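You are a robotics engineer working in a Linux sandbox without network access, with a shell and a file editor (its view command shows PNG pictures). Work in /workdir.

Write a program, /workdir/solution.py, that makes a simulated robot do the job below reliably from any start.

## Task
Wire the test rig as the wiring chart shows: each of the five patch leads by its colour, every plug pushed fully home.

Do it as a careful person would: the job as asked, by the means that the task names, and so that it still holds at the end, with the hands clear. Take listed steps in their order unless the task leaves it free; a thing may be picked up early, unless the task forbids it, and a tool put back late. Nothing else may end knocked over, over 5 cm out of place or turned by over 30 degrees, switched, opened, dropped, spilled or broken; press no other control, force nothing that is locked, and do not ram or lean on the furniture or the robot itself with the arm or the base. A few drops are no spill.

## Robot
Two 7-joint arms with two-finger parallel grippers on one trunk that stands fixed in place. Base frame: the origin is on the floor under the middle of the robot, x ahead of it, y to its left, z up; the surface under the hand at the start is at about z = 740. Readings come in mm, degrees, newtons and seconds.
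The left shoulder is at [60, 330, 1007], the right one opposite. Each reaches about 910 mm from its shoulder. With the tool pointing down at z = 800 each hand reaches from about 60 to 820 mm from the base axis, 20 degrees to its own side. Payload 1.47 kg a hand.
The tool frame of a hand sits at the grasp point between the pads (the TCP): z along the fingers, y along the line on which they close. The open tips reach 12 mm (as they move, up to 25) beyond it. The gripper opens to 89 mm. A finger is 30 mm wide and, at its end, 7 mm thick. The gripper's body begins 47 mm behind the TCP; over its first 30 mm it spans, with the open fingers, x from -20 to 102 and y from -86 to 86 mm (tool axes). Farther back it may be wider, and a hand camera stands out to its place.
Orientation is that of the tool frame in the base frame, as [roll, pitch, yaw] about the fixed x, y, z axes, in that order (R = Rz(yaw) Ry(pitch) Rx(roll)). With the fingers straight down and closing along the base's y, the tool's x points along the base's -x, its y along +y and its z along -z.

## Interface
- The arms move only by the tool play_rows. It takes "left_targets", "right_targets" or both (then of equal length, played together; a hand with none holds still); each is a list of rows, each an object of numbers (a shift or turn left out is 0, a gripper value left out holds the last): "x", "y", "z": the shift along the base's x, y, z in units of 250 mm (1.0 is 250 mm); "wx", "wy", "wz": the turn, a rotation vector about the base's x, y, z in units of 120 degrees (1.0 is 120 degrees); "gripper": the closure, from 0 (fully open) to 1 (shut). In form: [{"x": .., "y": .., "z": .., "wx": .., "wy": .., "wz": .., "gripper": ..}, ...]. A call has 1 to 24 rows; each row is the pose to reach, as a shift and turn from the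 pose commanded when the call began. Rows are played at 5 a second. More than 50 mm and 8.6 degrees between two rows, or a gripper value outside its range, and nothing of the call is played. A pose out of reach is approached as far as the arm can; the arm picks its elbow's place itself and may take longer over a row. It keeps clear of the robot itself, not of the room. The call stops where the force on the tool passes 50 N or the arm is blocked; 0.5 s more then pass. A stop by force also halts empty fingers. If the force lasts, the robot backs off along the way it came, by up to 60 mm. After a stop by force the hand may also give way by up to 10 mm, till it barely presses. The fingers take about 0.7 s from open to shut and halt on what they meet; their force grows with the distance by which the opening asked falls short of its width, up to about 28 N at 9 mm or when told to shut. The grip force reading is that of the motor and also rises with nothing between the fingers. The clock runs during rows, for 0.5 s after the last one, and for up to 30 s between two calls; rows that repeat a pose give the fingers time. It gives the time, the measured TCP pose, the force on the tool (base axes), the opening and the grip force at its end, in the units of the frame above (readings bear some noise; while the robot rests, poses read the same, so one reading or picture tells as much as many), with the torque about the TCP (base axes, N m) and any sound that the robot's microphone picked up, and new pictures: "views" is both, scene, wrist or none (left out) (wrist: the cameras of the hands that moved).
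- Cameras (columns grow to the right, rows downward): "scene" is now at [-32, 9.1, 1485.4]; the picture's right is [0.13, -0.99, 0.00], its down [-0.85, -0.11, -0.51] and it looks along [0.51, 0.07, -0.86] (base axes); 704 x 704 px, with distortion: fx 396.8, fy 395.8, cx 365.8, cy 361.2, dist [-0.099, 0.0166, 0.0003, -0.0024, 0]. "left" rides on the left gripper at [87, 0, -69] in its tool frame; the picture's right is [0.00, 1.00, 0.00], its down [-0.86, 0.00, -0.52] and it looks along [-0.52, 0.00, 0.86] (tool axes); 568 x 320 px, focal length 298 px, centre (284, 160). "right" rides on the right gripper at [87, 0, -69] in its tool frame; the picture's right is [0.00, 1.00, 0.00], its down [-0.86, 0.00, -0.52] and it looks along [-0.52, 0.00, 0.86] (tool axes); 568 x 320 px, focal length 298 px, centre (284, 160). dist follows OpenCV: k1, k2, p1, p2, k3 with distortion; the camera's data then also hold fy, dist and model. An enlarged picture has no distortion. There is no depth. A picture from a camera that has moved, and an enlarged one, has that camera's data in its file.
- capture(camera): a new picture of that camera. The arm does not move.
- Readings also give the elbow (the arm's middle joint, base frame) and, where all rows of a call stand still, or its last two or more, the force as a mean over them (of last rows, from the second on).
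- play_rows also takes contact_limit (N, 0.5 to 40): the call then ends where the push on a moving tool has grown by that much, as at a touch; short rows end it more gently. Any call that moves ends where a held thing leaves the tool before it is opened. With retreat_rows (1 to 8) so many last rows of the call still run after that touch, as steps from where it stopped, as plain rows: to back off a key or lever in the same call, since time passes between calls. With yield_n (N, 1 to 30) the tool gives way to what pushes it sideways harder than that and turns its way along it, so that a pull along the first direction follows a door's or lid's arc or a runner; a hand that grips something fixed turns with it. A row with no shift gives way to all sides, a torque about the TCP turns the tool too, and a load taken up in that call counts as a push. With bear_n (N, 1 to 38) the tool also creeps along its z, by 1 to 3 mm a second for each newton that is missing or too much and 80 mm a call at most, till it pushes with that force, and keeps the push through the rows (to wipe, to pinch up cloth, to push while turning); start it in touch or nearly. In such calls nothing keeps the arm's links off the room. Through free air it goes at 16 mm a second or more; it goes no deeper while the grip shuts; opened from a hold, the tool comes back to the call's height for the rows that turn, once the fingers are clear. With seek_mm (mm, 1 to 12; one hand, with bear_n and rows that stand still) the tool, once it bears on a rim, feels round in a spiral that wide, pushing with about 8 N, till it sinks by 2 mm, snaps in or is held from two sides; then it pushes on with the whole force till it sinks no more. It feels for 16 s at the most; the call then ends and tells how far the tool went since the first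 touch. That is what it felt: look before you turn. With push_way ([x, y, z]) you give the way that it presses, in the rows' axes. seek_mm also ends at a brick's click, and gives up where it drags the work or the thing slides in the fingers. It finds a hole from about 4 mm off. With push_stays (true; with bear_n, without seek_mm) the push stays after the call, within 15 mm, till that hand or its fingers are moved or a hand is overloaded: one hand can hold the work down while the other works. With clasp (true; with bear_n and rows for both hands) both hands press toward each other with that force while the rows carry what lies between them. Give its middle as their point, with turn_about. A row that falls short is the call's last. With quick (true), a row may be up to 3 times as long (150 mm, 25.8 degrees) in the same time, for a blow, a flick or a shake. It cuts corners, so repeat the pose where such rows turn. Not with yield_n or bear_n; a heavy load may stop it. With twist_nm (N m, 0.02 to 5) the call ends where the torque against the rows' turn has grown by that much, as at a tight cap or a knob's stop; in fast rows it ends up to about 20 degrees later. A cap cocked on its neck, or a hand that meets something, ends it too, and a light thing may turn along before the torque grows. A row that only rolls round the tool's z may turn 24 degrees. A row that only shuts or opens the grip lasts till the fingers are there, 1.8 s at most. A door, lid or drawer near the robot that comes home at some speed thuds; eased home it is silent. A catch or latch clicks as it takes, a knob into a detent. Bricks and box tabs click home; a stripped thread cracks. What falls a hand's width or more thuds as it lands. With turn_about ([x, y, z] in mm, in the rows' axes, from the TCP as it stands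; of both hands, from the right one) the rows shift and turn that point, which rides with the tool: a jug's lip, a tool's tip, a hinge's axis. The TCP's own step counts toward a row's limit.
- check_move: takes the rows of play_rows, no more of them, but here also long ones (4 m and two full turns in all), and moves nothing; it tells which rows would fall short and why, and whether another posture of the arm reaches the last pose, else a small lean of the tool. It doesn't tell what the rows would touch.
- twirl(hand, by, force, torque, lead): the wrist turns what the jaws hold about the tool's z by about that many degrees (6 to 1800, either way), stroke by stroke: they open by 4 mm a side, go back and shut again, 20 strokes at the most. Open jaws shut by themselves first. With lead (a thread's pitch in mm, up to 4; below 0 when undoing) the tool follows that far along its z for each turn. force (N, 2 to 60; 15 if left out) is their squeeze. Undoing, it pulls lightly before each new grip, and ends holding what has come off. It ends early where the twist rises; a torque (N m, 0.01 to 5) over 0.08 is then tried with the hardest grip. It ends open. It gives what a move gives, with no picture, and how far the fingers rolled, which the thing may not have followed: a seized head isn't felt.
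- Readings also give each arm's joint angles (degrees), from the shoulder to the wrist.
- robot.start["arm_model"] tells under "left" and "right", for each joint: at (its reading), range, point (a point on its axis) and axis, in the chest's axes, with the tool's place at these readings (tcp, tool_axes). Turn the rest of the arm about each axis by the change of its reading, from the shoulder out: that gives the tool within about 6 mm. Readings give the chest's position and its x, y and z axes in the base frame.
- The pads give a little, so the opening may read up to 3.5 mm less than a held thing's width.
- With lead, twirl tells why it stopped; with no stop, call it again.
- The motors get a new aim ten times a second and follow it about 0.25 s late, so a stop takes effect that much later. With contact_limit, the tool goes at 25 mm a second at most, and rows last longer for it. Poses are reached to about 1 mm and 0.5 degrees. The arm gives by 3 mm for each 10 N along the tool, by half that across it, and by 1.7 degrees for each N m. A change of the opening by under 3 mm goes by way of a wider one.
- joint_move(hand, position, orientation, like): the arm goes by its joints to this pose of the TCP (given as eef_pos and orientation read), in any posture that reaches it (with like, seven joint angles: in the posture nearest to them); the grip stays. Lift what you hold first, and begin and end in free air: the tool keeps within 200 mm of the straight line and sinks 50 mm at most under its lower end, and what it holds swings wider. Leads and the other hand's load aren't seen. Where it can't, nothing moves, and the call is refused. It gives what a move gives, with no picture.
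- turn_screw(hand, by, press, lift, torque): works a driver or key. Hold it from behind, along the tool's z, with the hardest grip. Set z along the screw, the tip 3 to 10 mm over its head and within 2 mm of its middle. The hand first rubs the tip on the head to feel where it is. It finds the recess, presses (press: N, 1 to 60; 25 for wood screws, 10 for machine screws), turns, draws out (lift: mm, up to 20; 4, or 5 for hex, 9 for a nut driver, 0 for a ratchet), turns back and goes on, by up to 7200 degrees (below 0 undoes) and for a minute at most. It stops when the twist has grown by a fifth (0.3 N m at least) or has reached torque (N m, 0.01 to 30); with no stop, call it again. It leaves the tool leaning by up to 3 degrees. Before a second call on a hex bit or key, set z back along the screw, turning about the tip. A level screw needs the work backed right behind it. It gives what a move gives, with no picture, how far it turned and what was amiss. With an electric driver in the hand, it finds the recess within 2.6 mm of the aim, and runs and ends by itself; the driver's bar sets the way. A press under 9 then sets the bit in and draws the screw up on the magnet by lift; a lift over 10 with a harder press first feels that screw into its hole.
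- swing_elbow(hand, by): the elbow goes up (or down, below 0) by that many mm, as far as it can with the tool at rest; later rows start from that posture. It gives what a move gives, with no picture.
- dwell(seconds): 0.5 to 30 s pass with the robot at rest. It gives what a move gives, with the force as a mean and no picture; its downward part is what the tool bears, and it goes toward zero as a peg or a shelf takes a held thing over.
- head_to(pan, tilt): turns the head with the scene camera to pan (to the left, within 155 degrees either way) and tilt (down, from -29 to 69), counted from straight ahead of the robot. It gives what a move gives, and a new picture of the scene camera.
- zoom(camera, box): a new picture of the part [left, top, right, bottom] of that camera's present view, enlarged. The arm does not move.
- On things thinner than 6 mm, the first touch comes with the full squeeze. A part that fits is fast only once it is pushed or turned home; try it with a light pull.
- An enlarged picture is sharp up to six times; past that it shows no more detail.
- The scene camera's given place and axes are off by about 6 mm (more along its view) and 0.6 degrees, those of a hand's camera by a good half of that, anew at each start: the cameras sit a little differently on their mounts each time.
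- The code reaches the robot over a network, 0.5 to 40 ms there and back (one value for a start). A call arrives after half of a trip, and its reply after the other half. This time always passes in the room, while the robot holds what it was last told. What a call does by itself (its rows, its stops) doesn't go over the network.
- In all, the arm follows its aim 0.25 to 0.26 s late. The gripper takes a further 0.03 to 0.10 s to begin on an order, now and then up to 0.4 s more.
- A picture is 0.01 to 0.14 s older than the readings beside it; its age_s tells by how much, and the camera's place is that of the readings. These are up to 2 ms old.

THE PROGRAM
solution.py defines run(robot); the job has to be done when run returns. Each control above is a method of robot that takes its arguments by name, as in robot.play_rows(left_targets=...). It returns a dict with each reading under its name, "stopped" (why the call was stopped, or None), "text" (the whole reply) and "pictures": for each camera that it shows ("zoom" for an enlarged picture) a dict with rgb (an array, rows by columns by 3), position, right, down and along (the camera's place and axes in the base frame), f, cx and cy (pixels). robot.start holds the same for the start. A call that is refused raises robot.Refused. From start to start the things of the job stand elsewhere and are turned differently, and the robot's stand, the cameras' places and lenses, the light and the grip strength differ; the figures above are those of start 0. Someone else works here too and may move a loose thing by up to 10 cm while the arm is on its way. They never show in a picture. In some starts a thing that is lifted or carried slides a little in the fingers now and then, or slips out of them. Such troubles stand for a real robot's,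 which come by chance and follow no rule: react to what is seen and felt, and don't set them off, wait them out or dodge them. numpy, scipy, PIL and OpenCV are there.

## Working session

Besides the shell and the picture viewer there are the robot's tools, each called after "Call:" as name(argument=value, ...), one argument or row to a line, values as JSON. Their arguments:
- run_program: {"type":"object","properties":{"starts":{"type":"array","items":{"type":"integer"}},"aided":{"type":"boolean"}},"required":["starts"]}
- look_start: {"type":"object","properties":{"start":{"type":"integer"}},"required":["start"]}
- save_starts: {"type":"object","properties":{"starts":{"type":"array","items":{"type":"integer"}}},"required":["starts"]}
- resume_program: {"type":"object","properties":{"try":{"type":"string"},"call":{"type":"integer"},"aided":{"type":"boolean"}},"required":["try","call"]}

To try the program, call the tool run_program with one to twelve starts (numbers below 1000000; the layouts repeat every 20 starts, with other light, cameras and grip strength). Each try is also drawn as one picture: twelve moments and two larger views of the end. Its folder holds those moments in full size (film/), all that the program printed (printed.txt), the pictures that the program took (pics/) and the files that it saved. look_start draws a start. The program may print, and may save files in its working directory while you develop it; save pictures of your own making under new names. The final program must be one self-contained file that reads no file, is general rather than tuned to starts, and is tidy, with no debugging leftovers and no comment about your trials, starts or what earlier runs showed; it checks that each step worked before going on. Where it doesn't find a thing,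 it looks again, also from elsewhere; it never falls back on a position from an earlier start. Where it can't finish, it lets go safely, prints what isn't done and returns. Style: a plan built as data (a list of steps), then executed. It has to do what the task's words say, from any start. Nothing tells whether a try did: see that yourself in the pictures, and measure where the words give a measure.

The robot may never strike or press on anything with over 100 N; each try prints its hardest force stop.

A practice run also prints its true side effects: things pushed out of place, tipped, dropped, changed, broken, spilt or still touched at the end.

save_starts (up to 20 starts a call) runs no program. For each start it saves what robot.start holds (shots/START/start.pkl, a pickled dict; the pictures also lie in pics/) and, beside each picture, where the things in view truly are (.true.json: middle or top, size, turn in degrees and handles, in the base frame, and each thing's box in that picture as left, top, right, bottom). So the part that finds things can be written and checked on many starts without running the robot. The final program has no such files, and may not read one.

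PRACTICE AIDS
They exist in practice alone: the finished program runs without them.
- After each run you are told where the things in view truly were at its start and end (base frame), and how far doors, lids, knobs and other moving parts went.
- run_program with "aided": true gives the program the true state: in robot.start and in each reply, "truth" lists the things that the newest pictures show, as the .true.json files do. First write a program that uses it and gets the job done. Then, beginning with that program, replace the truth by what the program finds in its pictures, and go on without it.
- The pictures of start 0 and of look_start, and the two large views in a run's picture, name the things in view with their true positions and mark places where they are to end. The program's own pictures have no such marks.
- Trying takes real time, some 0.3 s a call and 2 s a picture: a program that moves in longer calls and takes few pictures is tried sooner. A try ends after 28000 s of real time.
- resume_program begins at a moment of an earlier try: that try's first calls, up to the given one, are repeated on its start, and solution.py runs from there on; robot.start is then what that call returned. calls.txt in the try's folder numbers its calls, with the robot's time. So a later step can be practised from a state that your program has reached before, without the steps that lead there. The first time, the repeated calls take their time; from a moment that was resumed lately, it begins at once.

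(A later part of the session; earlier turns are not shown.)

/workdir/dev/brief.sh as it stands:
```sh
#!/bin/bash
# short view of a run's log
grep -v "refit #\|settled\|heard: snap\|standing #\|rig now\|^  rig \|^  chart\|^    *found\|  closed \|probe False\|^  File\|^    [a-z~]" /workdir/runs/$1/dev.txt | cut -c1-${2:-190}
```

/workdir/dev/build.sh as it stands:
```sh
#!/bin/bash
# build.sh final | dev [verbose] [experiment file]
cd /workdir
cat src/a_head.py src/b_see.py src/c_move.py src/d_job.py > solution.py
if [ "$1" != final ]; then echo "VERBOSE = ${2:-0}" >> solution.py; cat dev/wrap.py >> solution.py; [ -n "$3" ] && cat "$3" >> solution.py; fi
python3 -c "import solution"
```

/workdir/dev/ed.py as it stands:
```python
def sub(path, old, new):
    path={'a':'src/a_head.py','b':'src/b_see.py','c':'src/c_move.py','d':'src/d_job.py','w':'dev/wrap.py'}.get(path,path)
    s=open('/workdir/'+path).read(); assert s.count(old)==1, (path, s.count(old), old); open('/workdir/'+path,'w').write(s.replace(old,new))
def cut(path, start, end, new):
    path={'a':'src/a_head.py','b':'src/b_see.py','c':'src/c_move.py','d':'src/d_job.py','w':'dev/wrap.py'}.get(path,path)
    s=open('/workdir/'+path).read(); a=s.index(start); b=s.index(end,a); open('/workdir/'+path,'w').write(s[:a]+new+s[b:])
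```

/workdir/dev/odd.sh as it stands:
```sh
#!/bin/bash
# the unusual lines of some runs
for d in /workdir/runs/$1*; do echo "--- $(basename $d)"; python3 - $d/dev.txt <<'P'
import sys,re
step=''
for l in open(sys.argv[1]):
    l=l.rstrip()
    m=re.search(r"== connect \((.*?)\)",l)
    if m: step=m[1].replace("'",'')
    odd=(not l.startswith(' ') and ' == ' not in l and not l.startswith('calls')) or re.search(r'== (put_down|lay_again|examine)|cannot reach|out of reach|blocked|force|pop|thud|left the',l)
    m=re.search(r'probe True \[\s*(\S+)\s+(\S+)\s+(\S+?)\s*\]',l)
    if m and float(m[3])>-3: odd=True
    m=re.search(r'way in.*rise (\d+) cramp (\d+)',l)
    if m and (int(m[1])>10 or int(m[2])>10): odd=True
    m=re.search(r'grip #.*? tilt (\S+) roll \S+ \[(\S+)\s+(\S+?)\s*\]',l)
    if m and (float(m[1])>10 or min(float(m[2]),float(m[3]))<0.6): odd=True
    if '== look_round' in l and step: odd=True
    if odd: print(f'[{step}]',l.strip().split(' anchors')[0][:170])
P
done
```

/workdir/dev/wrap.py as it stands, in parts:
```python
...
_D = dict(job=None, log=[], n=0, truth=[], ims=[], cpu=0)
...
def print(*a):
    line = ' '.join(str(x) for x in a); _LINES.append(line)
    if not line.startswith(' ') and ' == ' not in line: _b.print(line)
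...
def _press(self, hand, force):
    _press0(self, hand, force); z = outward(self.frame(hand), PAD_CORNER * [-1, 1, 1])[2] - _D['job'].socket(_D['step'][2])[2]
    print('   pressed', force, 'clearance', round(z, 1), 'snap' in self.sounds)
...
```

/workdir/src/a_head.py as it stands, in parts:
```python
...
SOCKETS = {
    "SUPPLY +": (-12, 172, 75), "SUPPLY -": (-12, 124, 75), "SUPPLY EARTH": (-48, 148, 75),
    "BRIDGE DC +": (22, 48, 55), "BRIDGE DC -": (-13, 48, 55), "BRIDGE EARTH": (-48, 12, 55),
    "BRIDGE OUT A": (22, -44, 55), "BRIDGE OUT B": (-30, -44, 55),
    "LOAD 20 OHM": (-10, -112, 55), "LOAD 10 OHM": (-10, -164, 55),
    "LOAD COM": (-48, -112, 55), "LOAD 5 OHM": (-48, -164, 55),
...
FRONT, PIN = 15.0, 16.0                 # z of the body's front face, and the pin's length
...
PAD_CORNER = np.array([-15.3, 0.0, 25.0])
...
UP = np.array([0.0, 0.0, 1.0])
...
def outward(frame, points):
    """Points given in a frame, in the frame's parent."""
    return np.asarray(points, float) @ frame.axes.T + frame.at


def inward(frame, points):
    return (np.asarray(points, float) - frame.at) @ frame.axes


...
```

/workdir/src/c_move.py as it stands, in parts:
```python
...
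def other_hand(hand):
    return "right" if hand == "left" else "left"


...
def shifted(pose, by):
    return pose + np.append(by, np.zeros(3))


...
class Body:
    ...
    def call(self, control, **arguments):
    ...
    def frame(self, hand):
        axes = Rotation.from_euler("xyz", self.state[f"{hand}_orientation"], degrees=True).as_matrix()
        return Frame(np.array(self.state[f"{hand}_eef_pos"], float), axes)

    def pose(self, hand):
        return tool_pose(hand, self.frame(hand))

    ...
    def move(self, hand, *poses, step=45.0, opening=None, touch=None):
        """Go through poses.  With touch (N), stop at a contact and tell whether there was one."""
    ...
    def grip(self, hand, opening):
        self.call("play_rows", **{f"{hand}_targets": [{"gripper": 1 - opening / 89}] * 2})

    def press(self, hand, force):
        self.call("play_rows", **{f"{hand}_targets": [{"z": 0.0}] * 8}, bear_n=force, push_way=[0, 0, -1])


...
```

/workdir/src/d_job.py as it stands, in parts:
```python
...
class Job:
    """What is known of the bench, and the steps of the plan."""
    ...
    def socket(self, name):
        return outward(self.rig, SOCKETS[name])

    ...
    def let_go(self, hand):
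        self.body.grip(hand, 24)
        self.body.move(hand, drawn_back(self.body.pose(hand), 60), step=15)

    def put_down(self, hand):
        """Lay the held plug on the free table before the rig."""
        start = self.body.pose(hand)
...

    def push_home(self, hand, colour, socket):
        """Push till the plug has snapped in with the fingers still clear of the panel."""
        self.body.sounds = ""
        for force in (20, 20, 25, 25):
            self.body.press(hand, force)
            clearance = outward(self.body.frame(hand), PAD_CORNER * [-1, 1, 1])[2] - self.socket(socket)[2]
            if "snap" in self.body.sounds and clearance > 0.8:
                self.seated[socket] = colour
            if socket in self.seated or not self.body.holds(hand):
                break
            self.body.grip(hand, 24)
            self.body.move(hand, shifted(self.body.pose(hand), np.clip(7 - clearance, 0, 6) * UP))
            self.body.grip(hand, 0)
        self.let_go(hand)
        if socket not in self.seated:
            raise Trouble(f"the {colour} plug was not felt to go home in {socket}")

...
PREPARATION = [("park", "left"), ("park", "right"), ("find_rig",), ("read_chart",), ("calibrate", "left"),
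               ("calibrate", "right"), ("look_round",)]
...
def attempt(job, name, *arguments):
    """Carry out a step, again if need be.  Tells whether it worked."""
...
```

```bash
cd /workdir; dev/brief.sh 021_start121 220
```

```text
0.0 call 0 == park ('left',) cpu 1
2.9 call 2 == park ('right',) cpu 1
7.2 call 4 == find_rig () cpu 1
12.5 call 10 == read_chart () cpu 3
12.5 call 12 == calibrate ('left',) cpu 3
28.9 call 24 == calibrate ('right',) cpu 4
45.0 call 36 == look_round () cpu 5
47.2 call 41 == connect ('yellow', 'LOAD 10 OHM') cpu 6
  stereo #15 yellow [336.0, -264.0, 752.0] true [([334.0, -264.0, 751.0], -98.0, 90), ([328.0, -303.0, 751.0], -99.0, 90)]
  way in right yaw 15 gate rise 10 cramp 0
  grip #18 c[414.1, -176.5, 843.9] psi 113 tilt 1.4 roll 36 [0.86 0.92] true [([414.0, -176.0, 843.0], -106.0, 1)] held [-9.9 -0.3 26.5] slant 60.9 anchors [[-0.4, -0.4, 0.0], [-0.2, 0.3, -0.0]]
   pressed 20 clearance 3.7 True
  after LOAD 10 OHM [ 409.9 -174.2  795.9] [([303.0, -34.0, 755.0], 158.0, 60), ([410.0, -174.0, 807.0], -106.0, 0)]
94.2 call 67 == lay_again ('yellow', 'LOAD 10 OHM') cpu 12
94.2 call 67 == examine ('LOAD 10 OHM',) cpu 12
    113.5 r n7 [394.3, -169.2, 853.7, -19.6, -1.0, -29.7] F [-0.2, -0.1, 0.8] w 13.5 24.0 q [32, -15, 0, 158, -54, 29, -81] el 1305 heard: pop
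  way in right yaw 15 gate rise 10 cramp 0
  grip #23 c[410.2, -173.0, 840.2] psi -179 tilt 2.0 roll 16 [0.89 0.94] true [([410.0, -173.0, 839.0], -104.0, 1)] held [-4.5 -0.  24.7] slant 62.2 anchors [[-0.4, -0.1, 0.0], [-0.2, 0.6, -0.0]]
   pressed 20 clearance 4.8 True
140.4 call 96 == connect ('yellow', 'BRIDGE OUT A') cpu 15
  stereo #25 yellow [260.0, -64.0, 761.0] true [([292.0, -87.0, 758.0], -131.0, 53), ([410.0, -174.0, 807.0], -105.0, 1)]
  way in right yaw 0 gate rise 10 cramp 0
  grip #28 c[444.7, -55.9, 840.8] psi -170 tilt 1.0 roll 11 [0.88 0.91] true [([445.0, -56.0, 840.0], 179.0, 1)] held [-8.6 -0.1 24.1] slant 60.9 anchors [[-0.6, -0.3, 0.0], [-0.3, -0.1, 0.0]]
   pressed 20 clearance 2.7 True
  after BRIDGE OUT A [442.3 -54.3 795.9] [([442.0, -54.0, 807.0], 179.0, 1), ([410.0, -174.0, 807.0], -105.0, 0)]
173.3 call 119 == connect ('red', 'SUPPLY +') cpu 20
  stereo #30 red [311.0, 403.0, 752.0] true [([301.0, 442.0, 751.0], -86.0, 90), ([303.0, 402.0, 751.0], -87.0, 90)]
  way in left yaw 15 gate rise 10 cramp 0
  grip #33 c[413.0, 162.4, 861.5] psi -147 tilt 2.0 roll 19 [0.91 0.9 ] true [([412.0, 162.0, 861.0], -75.0, 2)] held [-8.5 -0.2 26.9] slant 62.0 anchors [[1.2, 0.0, 0.0], [0.6, 0.1, -0.0]]
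   pressed 20 clearance 5.1 True
  after SUPPLY + [409.  161.8 815.9] [([312.0, 178.0, 749.0], -166.0, 77), ([408.0, 162.0, 827.0], -75.0, 0)]
226.0 call 149 == lay_again ('red', 'SUPPLY +') cpu 26
226.0 call 149 == examine ('SUPPLY +',) cpu 26
    243.7 l n7 [391.4, 155.1, 872.2, 16.8, 0.4, -29.2] F [0.0, 1.1, -0.6] w 12.8 23.7 q [29, -18, 6, 158, -47, 29, -89] el 1302 heard: pop
  way in left yaw 15 gate rise 10 cramp 0
  grip #38 c[408.5, 162.6, 863.1] psi -23 tilt 0.5 roll -36 [0.91 0.89] true [([408.0, 162.0, 862.0], -75.0, 0)] held [-8.9  0.1 22.8] slant 59.7 anchors [[1.1, 0.2, 0.0], [0.6, -0.1, -0.0]]
   pressed 20 clearance 0.6 True
   pressed 20 clearance 0.3 True
   pressed 25 clearance -1.0 True
   pressed 25 clearance -0.8 True
lay_again red SUPPLY +: the red plug was not felt to go home in SUPPLY +
294.4 call 195 == recover () cpu 29
296.7 call 197 == park ('left',) cpu 29
299.9 call 199 == lay_again ('red', 'SUPPLY +') cpu 30
299.9 call 199 == examine ('SUPPLY +',) cpu 30
    317.4 l n7 [391.5, 158.2, 872.0, 13.8, 0.5, -29.0] F [0.0, -0.5, -1.0] w 13.3 24.0 q [38, -19, -5, 159, -52, 30, -90] el 1302 heard: pop
  way in left yaw 15 gate rise 10 cramp 0
  grip #43 c[409.7, 162.6, 862.8] psi 10 tilt 3.9 roll -5 [0.93 0.94] true [([409.0, 163.0, 862.0], -75.0, 4)] held [-7.5 -0.1 24.6] slant 56.3 anchors [[1.3, 0.1, -0.0], [0.6, 0.0, -0.0]]
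    339.4 l n9 [389.9, 157.1, 859.9, 14.7, -0.4, -33.7] F [-1.2, 1.2, 1.4] w 13.3 24.0 q [20, -17, 14, 160, -59, 24, -79] el 1300 stopped in row 7 (left hand): touch
   probe True [ 0.2  0.1 -3.3]
   pressed 20 clearance 1.5 True
344.8 call 226 == connect ('red', 'BRIDGE DC +') cpu 32
  stereo #45 red [261.0, 52.0, 761.0] true [([325.0, 203.0, 748.0], -175.0, 85), ([408.0, 162.0, 827.0], -75.0, 0)]
351.0 call 232 == lay_again ('red', 'SUPPLY +') cpu 36
351.0 call 232 == examine ('SUPPLY +',) cpu 36
    370.4 l n7 [388.4, 158.3, 873.0, 12.8, 0.7, -29.0] F [-1.0, 0.4, -1.2] w 13.3 24.1 q [30, -20, 3, 160, -47, 28, -94] el 1303 heard: pop
  way in left yaw 15 gate rise 10 cramp 0
  grip #50 c[413.5, 158.8, 863.3] psi -158 tilt 1.2 roll 7 [0.92 0.82] true [([413.0, 159.0, 862.0], -74.0, 1)] held [-10.3  -0.3  24.7] slant 61.0 anchors [[1.0, -0.2, 0.0], [0.6, 0.1, -0.0]]
   pressed 20 clearance 21.8 True
  after BRIDGE DC + [442.6  37.7 795.9] [([312.0, 170.0, 749.0], -156.0, 77), ([408.0, 162.0, 827.0], -75.0, 0)]
connect red BRIDGE DC +: no loose red plug was within reach
399.2 call 261 == recover () cpu 39
401.7 call 263 == park ('left',) cpu 39
404.9 call 265 == connect ('red', 'BRIDGE DC +') cpu 39
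  stereo #52 red [261.0, 52.0, 761.0] true [([312.0, 170.0, 749.0], -156.0, 77), ([408.0, 162.0, 827.0], -75.0, 0)]
    421.5 l n5 [318.4, 179.3, 777.8, 21.4, -9.7, 4.5] F [-0.2, 0.4, 0.7] w 29.4 0.2 q [64, -12, -40, 167, 7, 19, -142] el 1300 stopped in row 5 (left hand): touch
  after BRIDGE DC + [442.6  37.7 795.9] [([312.0, 172.0, 749.0], -168.0, 78), ([408.0, 162.0, 827.0], -75.0, 0)]
connect red BRIDGE DC +: the red plug has to be laid down afresh
422.8 call 278 == recover () cpu 42
422.8 call 278 == put_down ('left',) cpu 42
    432.5 l n14 [231.4, 49.7, 775.9, 0.1, 0.0, 10.2] F [0.7, 1.1, 1.2] w 13.0 23.9 q [71, 1, -15, 152, 16, 34, -138] el 1299 stopped in row 13 (left hand): touch
437.6 call 285 == park ('left',) cpu 42
441.5 call 287 == connect ('red', 'BRIDGE DC +') cpu 42
441.5 call 287 == look_round () cpu 42
  stereo #58 red [218.0, 50.0, 752.0] true [([213.0, 47.0, 753.0], 169.0, 64), ([408.0, 162.0, 827.0], -75.0, 0)]
  way in left yaw 0 gate rise 10 cramp 0
  grip #61 c[444.2, 36.5, 840.5] psi 6 tilt 3.0 roll 6 [0.84 0.78] true [([444.0, 36.0, 840.0], 179.0, 3)] held [-7.3 -0.1 26.1] slant 56.9 anchors [[0.8, -0.4, 0.0], [0.6, 0.5, 0.0]]
   pressed 20 clearance 3.0 True
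  after BRIDGE DC + [442.6  37.7 795.9] [([442.0, 38.0, 807.0], 180.0, 1), ([408.0, 162.0, 827.0], -74.0, 0)]
483.8 call 318 == connect ('black', 'SUPPLY -') cpu 48
  stereo #63 black [308.0, 365.0, 752.0] true [([305.0, 366.0, 751.0], -86.0, 90), ([308.0, 326.0, 751.0], -87.0, 90)]
  way in left yaw 0 gate rise 10 cramp 0
  grip #66 c[409.8, 112.9, 862.7] psi -87 tilt 0.8 roll 8 [0.92 0.88] true [([409.0, 113.0, 862.0], -91.0, 1)] held [-11.5   0.1  24.1] slant 60.0 anchors [[0.8, -0.3, 0.0], [0.6, 0.6, -0.0]]
   pressed 20 clearance 0.4 True
   pressed 20 clearance -0.9 True
   pressed 25 clearance -1.0 True
   pressed 25 clearance -0.9 True
  after SUPPLY - [408.8 113.8 815.9] [([287.0, 43.0, 755.0], 122.0, 60), ([408.0, 114.0, 827.0], -90.0, 1)]
connect black SUPPLY -: the black plug was not felt to go home in SUPPLY -
554.0 call 358 == recover () cpu 56
556.5 call 360 == park ('left',) cpu 56
559.9 call 362 == connect ('black', 'SUPPLY -') cpu 56
559.9 call 362 == examine ('SUPPLY -',) cpu 56
  after SUPPLY - [408.8 113.8 815.9] [([287.0, 43.0, 755.0], 122.0, 60), ([408.0, 114.0, 827.0], -90.0, 1)]
565.7 call 368 == lay_again ('black', 'SUPPLY -') cpu 57
565.7 call 368 == examine ('SUPPLY -',) cpu 57
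    583.7 l n7 [388.6, 111.1, 871.4, 8.2, -0.4, -29.0] F [0.1, -0.1, 0.4] w 13.4 24.2 q [44, -14, -5, 155, -52, 28, -89] el 1301 heard: pop
  way in left yaw 0 gate rise 10 cramp 0
  grip #73 c[410.2, 113.3, 863.3] psi -167 tilt 1.1 roll 15 [0.9  0.86] true [([409.0, 113.0, 862.0], -91.0, 1)] held [-9.2  0.2 24.5] slant 61.4 anchors [[0.8, -0.0, 0.0], [0.6, 0.2, -0.0]]
   pressed 20 clearance 2.1 True
611.9 call 396 == connect ('black', 'BRIDGE DC -') cpu 60
  stereo #75 black [260.0, 4.0, 761.0] true [([289.0, 54.0, 750.0], 107.0, 82), ([408.0, 114.0, 827.0], -90.0, 0)]
  way in left yaw 0 gate rise 10 cramp 0
    632.7 l n19 [305.2, 55.5, 852.7, 4.5, -0.3, 7.8] F [-0.8, 0.2, 0.8] w 0.0 19.3 q [57, -6, -12, 143, 7, 48, -135] el 1302 stopped in row 8 (left hand): the held thing left the tool
  after BRIDGE DC - [407.6  37.8 795.9] [([291.0, 67.0, 751.0], 100.0, 80), ([408.0, 114.0, 827.0], -90.0, 0)]
connect black BRIDGE DC -: the plug left the fingers
632.7 call 410 == recover () cpu 63
635.2 call 412 == park ('left',) cpu 63
638.6 call 414 == connect ('black', 'BRIDGE DC -') cpu 63
638.6 call 414 == look_round () cpu 63
  stereo #81 black [293.0, 67.0, 752.0] true [([291.0, 67.0, 751.0], 100.0, 80), ([408.0, 114.0, 827.0], -90.0, 0)]
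  way in left yaw 0 gate rise 10 cramp 0
  grip #84 c[404.7, 38.7, 841.3] psi -6 tilt 16.9 roll -6 [0.59 0.78] true [([404.0, 39.0, 841.0], 97.0, 16)] held [-1.7  0.9 30.7] slant 19.2 anchors [[2.3, 0.0, 0.0], [0.4, 0.1, -0.0]]
    680.2 l n9 [378.5, 36.7, 834.6, -0.2, -1.3, -70.6] F [-1.0, -0.3, -0.1] w 13.6 23.4 q [77, 11, -9, 151, -105, 63, -17] el 1283 stopped in row 6 (left hand): touch
   probe True [ 0.3 -0.5 -0.9]
  grip #86 c[407.9, 38.0, 842.3] psi -148 tilt 1.6 roll 33 [0.6 0.9] true [([407.0, 38.0, 841.0], 98.0, 2)] held [-1.5  0.8 30.9] slant 20.1 anchors [[0.0, 0.0, 0.0], [0.4, 0.1, -0.0]]
   pressed 20 clearance 0.9 True
  after BRIDGE DC - [407.6  37.8 795.9] [([407.0, 38.0, 807.0], 98.0, 0), ([408.0, 114.0, 827.0], -90.0, 0)]
693.0 call 450 == inspect () cpu 78
calls 457 pictures 93 cpu 85
```

```bash
cd /workdir; cat > dev/e7.py <<'P'
def experiment(robot):
    job = Job(robot)
    for step in PREPARATION: attempt(job, *step)
    b = job.body
    def show(label, hand, socket):
        r = b.state; z = b.call('zoom', camera=other_hand(hand), box=[0, 0, 568, 320])
        P = [(t['centre'], t.get('tilt')) for t in z['truth'] if 'banana' in t['name'] and np.linalg.norm(t['centre'] - job.socket(socket)) < 30]
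        print('  >>', label, b.pose(hand).round(1).tolist(), 'clear', round(outward(b.frame(hand), PAD_CORNER * [-1, 1, 1])[2] - job.socket(socket)[2], 1), r[hand + '_contact_force'], r[hand + '_width'], P)
    def push(self, hand, colour, socket):
        g = self.grips[hand]; print('  >> expected clearance', round(FRONT - inward(g, PAD_CORNER * [-1, 1, 1])[2], 1))
        show('entered', hand, socket)
        b.press(hand, 20); show('pressed', hand, socket)
        b.call('dwell', seconds=0.5); show('rest', hand, socket)
        for k in range(2):
            b.grip(hand, 24); show('opened', hand, socket)
            b.move(hand, shifted(b.pose(hand), 6 * UP)); show('raised', hand, socket)
            b.grip(hand, 0); show('shut', hand, socket)
            if k: b.move(hand, shifted(b.pose(hand), -9 * UP), step=1.5, touch=13)
            else: b.press(hand, 20)
            show('pressed', hand, socket)
        self.seated[socket] = colour; self.let_go(hand)
    Job.push_home = push
    attempt(job, 'connect', 'black', 'SUPPLY -')
P
dev/build.sh dev 0 dev/e7.py
```

```text
(no output)
```

Call:
run_program(
  starts=[121],
  aided=true,
)

```text
start 121: the program ran to its end; ended at 107 s after 93 calls; force stops 0; side effects: none; picture: runs/022_start121/film.png
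truly, at the start (base frame, mm): red patch lead middle [407.0, 428.0, 748.0]; red banana plug middle [301.0, 442.0, 751.0], turned -86.0 degrees; red banana plug middle [303.0, 402.0, 751.0], turned -87.0 degrees; black patch lead middle [411.0, 352.0, 748.0]; black banana plug middle [305.0, 366.0, 751.0], turned -86.0 degrees; black banana plug middle [308.0, 326.0, 751.0], turned -87.0 degrees; green patch lead middle [416.0, 276.0, 748.0]; green banana plug middle [310.0, 290.0, 751.0], turned -86.0 degrees; green banana plug middle [312.0, 250.0, 751.0], turned -87.0 degrees; yellow patch lead middle [434.0, -299.0, 748.0]; yellow banana plug middle [334.0, -264.0, 751.0], turned -98.0 degrees; yellow banana plug middle [328.0, -303.0, 751.0], turned -99.0 degrees; blue patch lead middle [423.0, -374.0, 748.0]; blue banana plug middle [322.0, -339.0, 751.0], turned -98.0 degrees; blue banana plug middle [317.0, -378.0, 751.0], turned -99.0 degrees; test rig middle [420.0, -10.0, 783.0], turned -90.0 degrees
truly, at the end (base frame, mm): red patch lead middle [407.0, 428.0, 748.0]; red banana plug middle [301.0, 442.0, 751.0], turned -86.0 degrees; red banana plug middle [303.0, 402.0, 751.0], turned -87.0 degrees; black patch lead middle [417.0, 67.0, 835.0]; black banana plug middle [408.0, 114.0, 827.0], turned -90.0 degrees; black banana plug middle [297.0, 55.0, 759.0], turned -53.0 degrees; green patch lead middle [416.0, 276.0, 748.0]; green banana plug middle [310.0, 290.0, 751.0], turned -86.0 degrees; green banana plug middle [312.0, 250.0, 751.0], turned -87.0 degrees; yellow patch lead middle [434.0, -299.0, 748.0]; yellow banana plug middle [334.0, -264.0, 751.0], turned -98.0 degrees; yellow banana plug middle [328.0, -303.0, 751.0], turned -99.0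 degrees; blue patch lead middle [423.0, -374.0, 748.0]; blue banana plug middle [322.0, -339.0, 751.0], turned -98.0 degrees; blue banana plug middle [317.0, -378.0, 751.0], turned -99.0 degrees; white banana plug middle [311.0, -414.0, 751.0], turned -98.0 degrees
calls 88 pictures 20 cpu 12
```

```bash
cd /workdir; sed -n '/== connect/,$p' runs/022_start121/dev.txt | cut -c1-220
```

```text
47.1 call 41 == connect ('black', 'SUPPLY -') cpu 6
  stereo #15 black [309.0, 325.0, 752.0] true [([305.0, 366.0, 751.0], -86.0, 90), ([308.0, 326.0, 751.0], -87.0, 90)]
     found c[309.1, 325.7, 753.2] psi 3 tilt 94.6 roll -4 [0.81, 0.82] clutter 0.013
     found c[306.6, 365.7, 753.2] psi 3 tilt 91.4 roll 4 [0.87, 0.61] clutter 0.012
  refit #17 c[307.1, 366.4, 752.8] psi 4 tilt 91.1 roll 2 [0.81] true [([305.0, 366.0, 751.0], -86.0, 90)]
  closed left pose [328.0, 368.0, 772.0, 4.0, -0.0, 61.0] nominal [-8.2  0.  25.3] held [-8.8 -0.  24.8] w 13.1 true [([305.0, 367.0, 752.0], -87.0, 91)]
  way in left yaw 0 gate rise 10 cramp 0
  grip #18 c[410.5, 115.0, 861.7] psi -29 tilt 0.8 roll -27 [0.9 0.9] true [([410.0, 115.0, 861.0], -90.0, 0)] held [-9.9  0.3 26.2] slant 59.6 anchors [[1.7, -0.2, 0.0], [0.3, 0.6, 0.0]]
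   settled 0 [ 0.5 -0.3 -0.9]
   probe False [-0.2  0.1 -8.2]
  >> expected clearance 3.3
  >> entered [386.7, 113.8, 856.4, -0.2, -0.3, -30.5] clear 11.0 [-0.1, 1.7, 2.5] 13.1 [([408.0, 114.0, 835.0], 0)]
    91.8 l n8 [386.9, 113.5, 848.4, 0.2, -0.3, -31.0] F [-5.15, 5.54, 15.6] w 13.0 23.6 q [22, -12, 12, 158, -64, 16, -86] el 1302 heard: snap
   pressed 20 clearance 3.0 True
  >> pressed [386.9, 113.5, 848.4, 0.2, -0.3, -31.0] clear 3.0 [-6.5, 6.1, 19.8] 13.0 [([408.0, 114.0, 827.0], 0)]
  >> rest [386.9, 113.5, 848.3, 0.1, -0.4, -31.1] clear 2.9 [-6.7, 6.7, 18.7] 13.0 [([408.0, 114.0, 827.0], 0)]
  >> opened [386.8, 113.5, 848.4, 0.2, -0.3, -31.1] clear 3.0 [0.4, -0.6, 0.9] 23.8 [([408.0, 114.0, 827.0], 0)]
  >> raised [385.9, 114.0, 845.1, -0.2, -0.3, -30.5] clear -0.3 [0.3, 0.6, -0.2] 23.8 [([408.0, 114.0, 827.0], 0)]
  >> shut [386.0, 113.5, 845.9, -0.2, -0.3, -30.6] clear 0.5 [1.4, 1.2, 1.3] 13.3 [([408.0, 114.0, 827.0], 1)]
   pressed 20 clearance 0.0 True
  >> pressed [386.0, 113.5, 845.4, 0.0, -0.3, -31.4] clear 0.0 [-7.3, 6.3, 19.9] 13.3 [([408.0, 114.0, 827.0], 1)]
  >> opened [385.8, 113.6, 845.4, -0.1, -0.3, -31.4] clear 0.0 [0.2, -0.8, 0.5] 24.1 [([408.0, 114.0, 827.0], 1)]
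  >> raised [386.1, 112.5, 844.7, -0.1, -0.3, -30.4] clear -0.7 [2.0, 0.3, 0.3] 24.1 [([408.0, 114.0, 827.0], 1)]
  >> shut [386.0, 113.3, 844.5, 0.1, -0.1, -30.4] clear -0.9 [0.2, 1.3, 0.2] 13.3 [([408.0, 114.0, 827.0], 1)]
    104.2 l n6 [385.8, 113.3, 844.3, 0.1, -0.2, -30.8] F [0.1, 0.9, 1.4] w 13.3 23.9 q [21, -11, 13, 158, -65, 16, -85] el 1304 stopped in row 4 (left hand): touch
  >> pressed [385.8, 113.3, 844.3, 0.1, -0.2, -30.8] clear -1.1 [0.1, 0.9, 1.4] 13.3 [([408.0, 114.0, 827.0], 1)]
  after SUPPLY - [408.8 113.9 816.1] [([408.0, 114.0, 827.0], -90.0, 1), ([297.0, 55.0, 759.0], -53.0, 51)]
calls 88 pictures 20 cpu 12
```

```bash
cd /workdir/dev; python3 - <<'P'
from ed import *
sub('d','''            self.body.grip(hand, 24)
            self.body.move(hand, shifted(self.body.pose(hand), np.clip(7 - clearance, 0, 6) * UP))
            self.body.grip(hand, 0)
        self.let_go(hand)
''','''            self.take_higher(hand, np.clip(6 - clearance, 0, 6))
        self.let_go(hand)
''')
sub('d','''    def push_home(''','''    def take_higher(self, hand, rise):
        """Take a new hold on a standing plug.  The first move also lets off the arm's push."""
        pose = shifted(self.body.pose(hand), rise * UP)
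        self.body.grip(hand, 24)
        self.body.move(hand, shifted(pose, 10 * UP))
        self.body.move(hand, pose)
        self.body.grip(hand, 0)

    def push_home(''')
sub('w','''_D['job'].socket(_D['step'][2])[2]''','''min(map(_D['job'].socket, SOCKETS), key=lambda p: np.linalg.norm((p - outward(self.frame(hand), [0, 0, 25]))[:2]))[2]''')
P
sed -i 's/    if .== look_round. in l and step: odd=True/&\n    m=re.search(r"pressed (\\d+) clearance (\\S+) (\\S+)",l)\n    if m and (float(m[2])<0.9 or m[3]!="True"): odd=True/' odd.sh
cd ..; dev/build.sh dev 0
```

```text
(no output)
```

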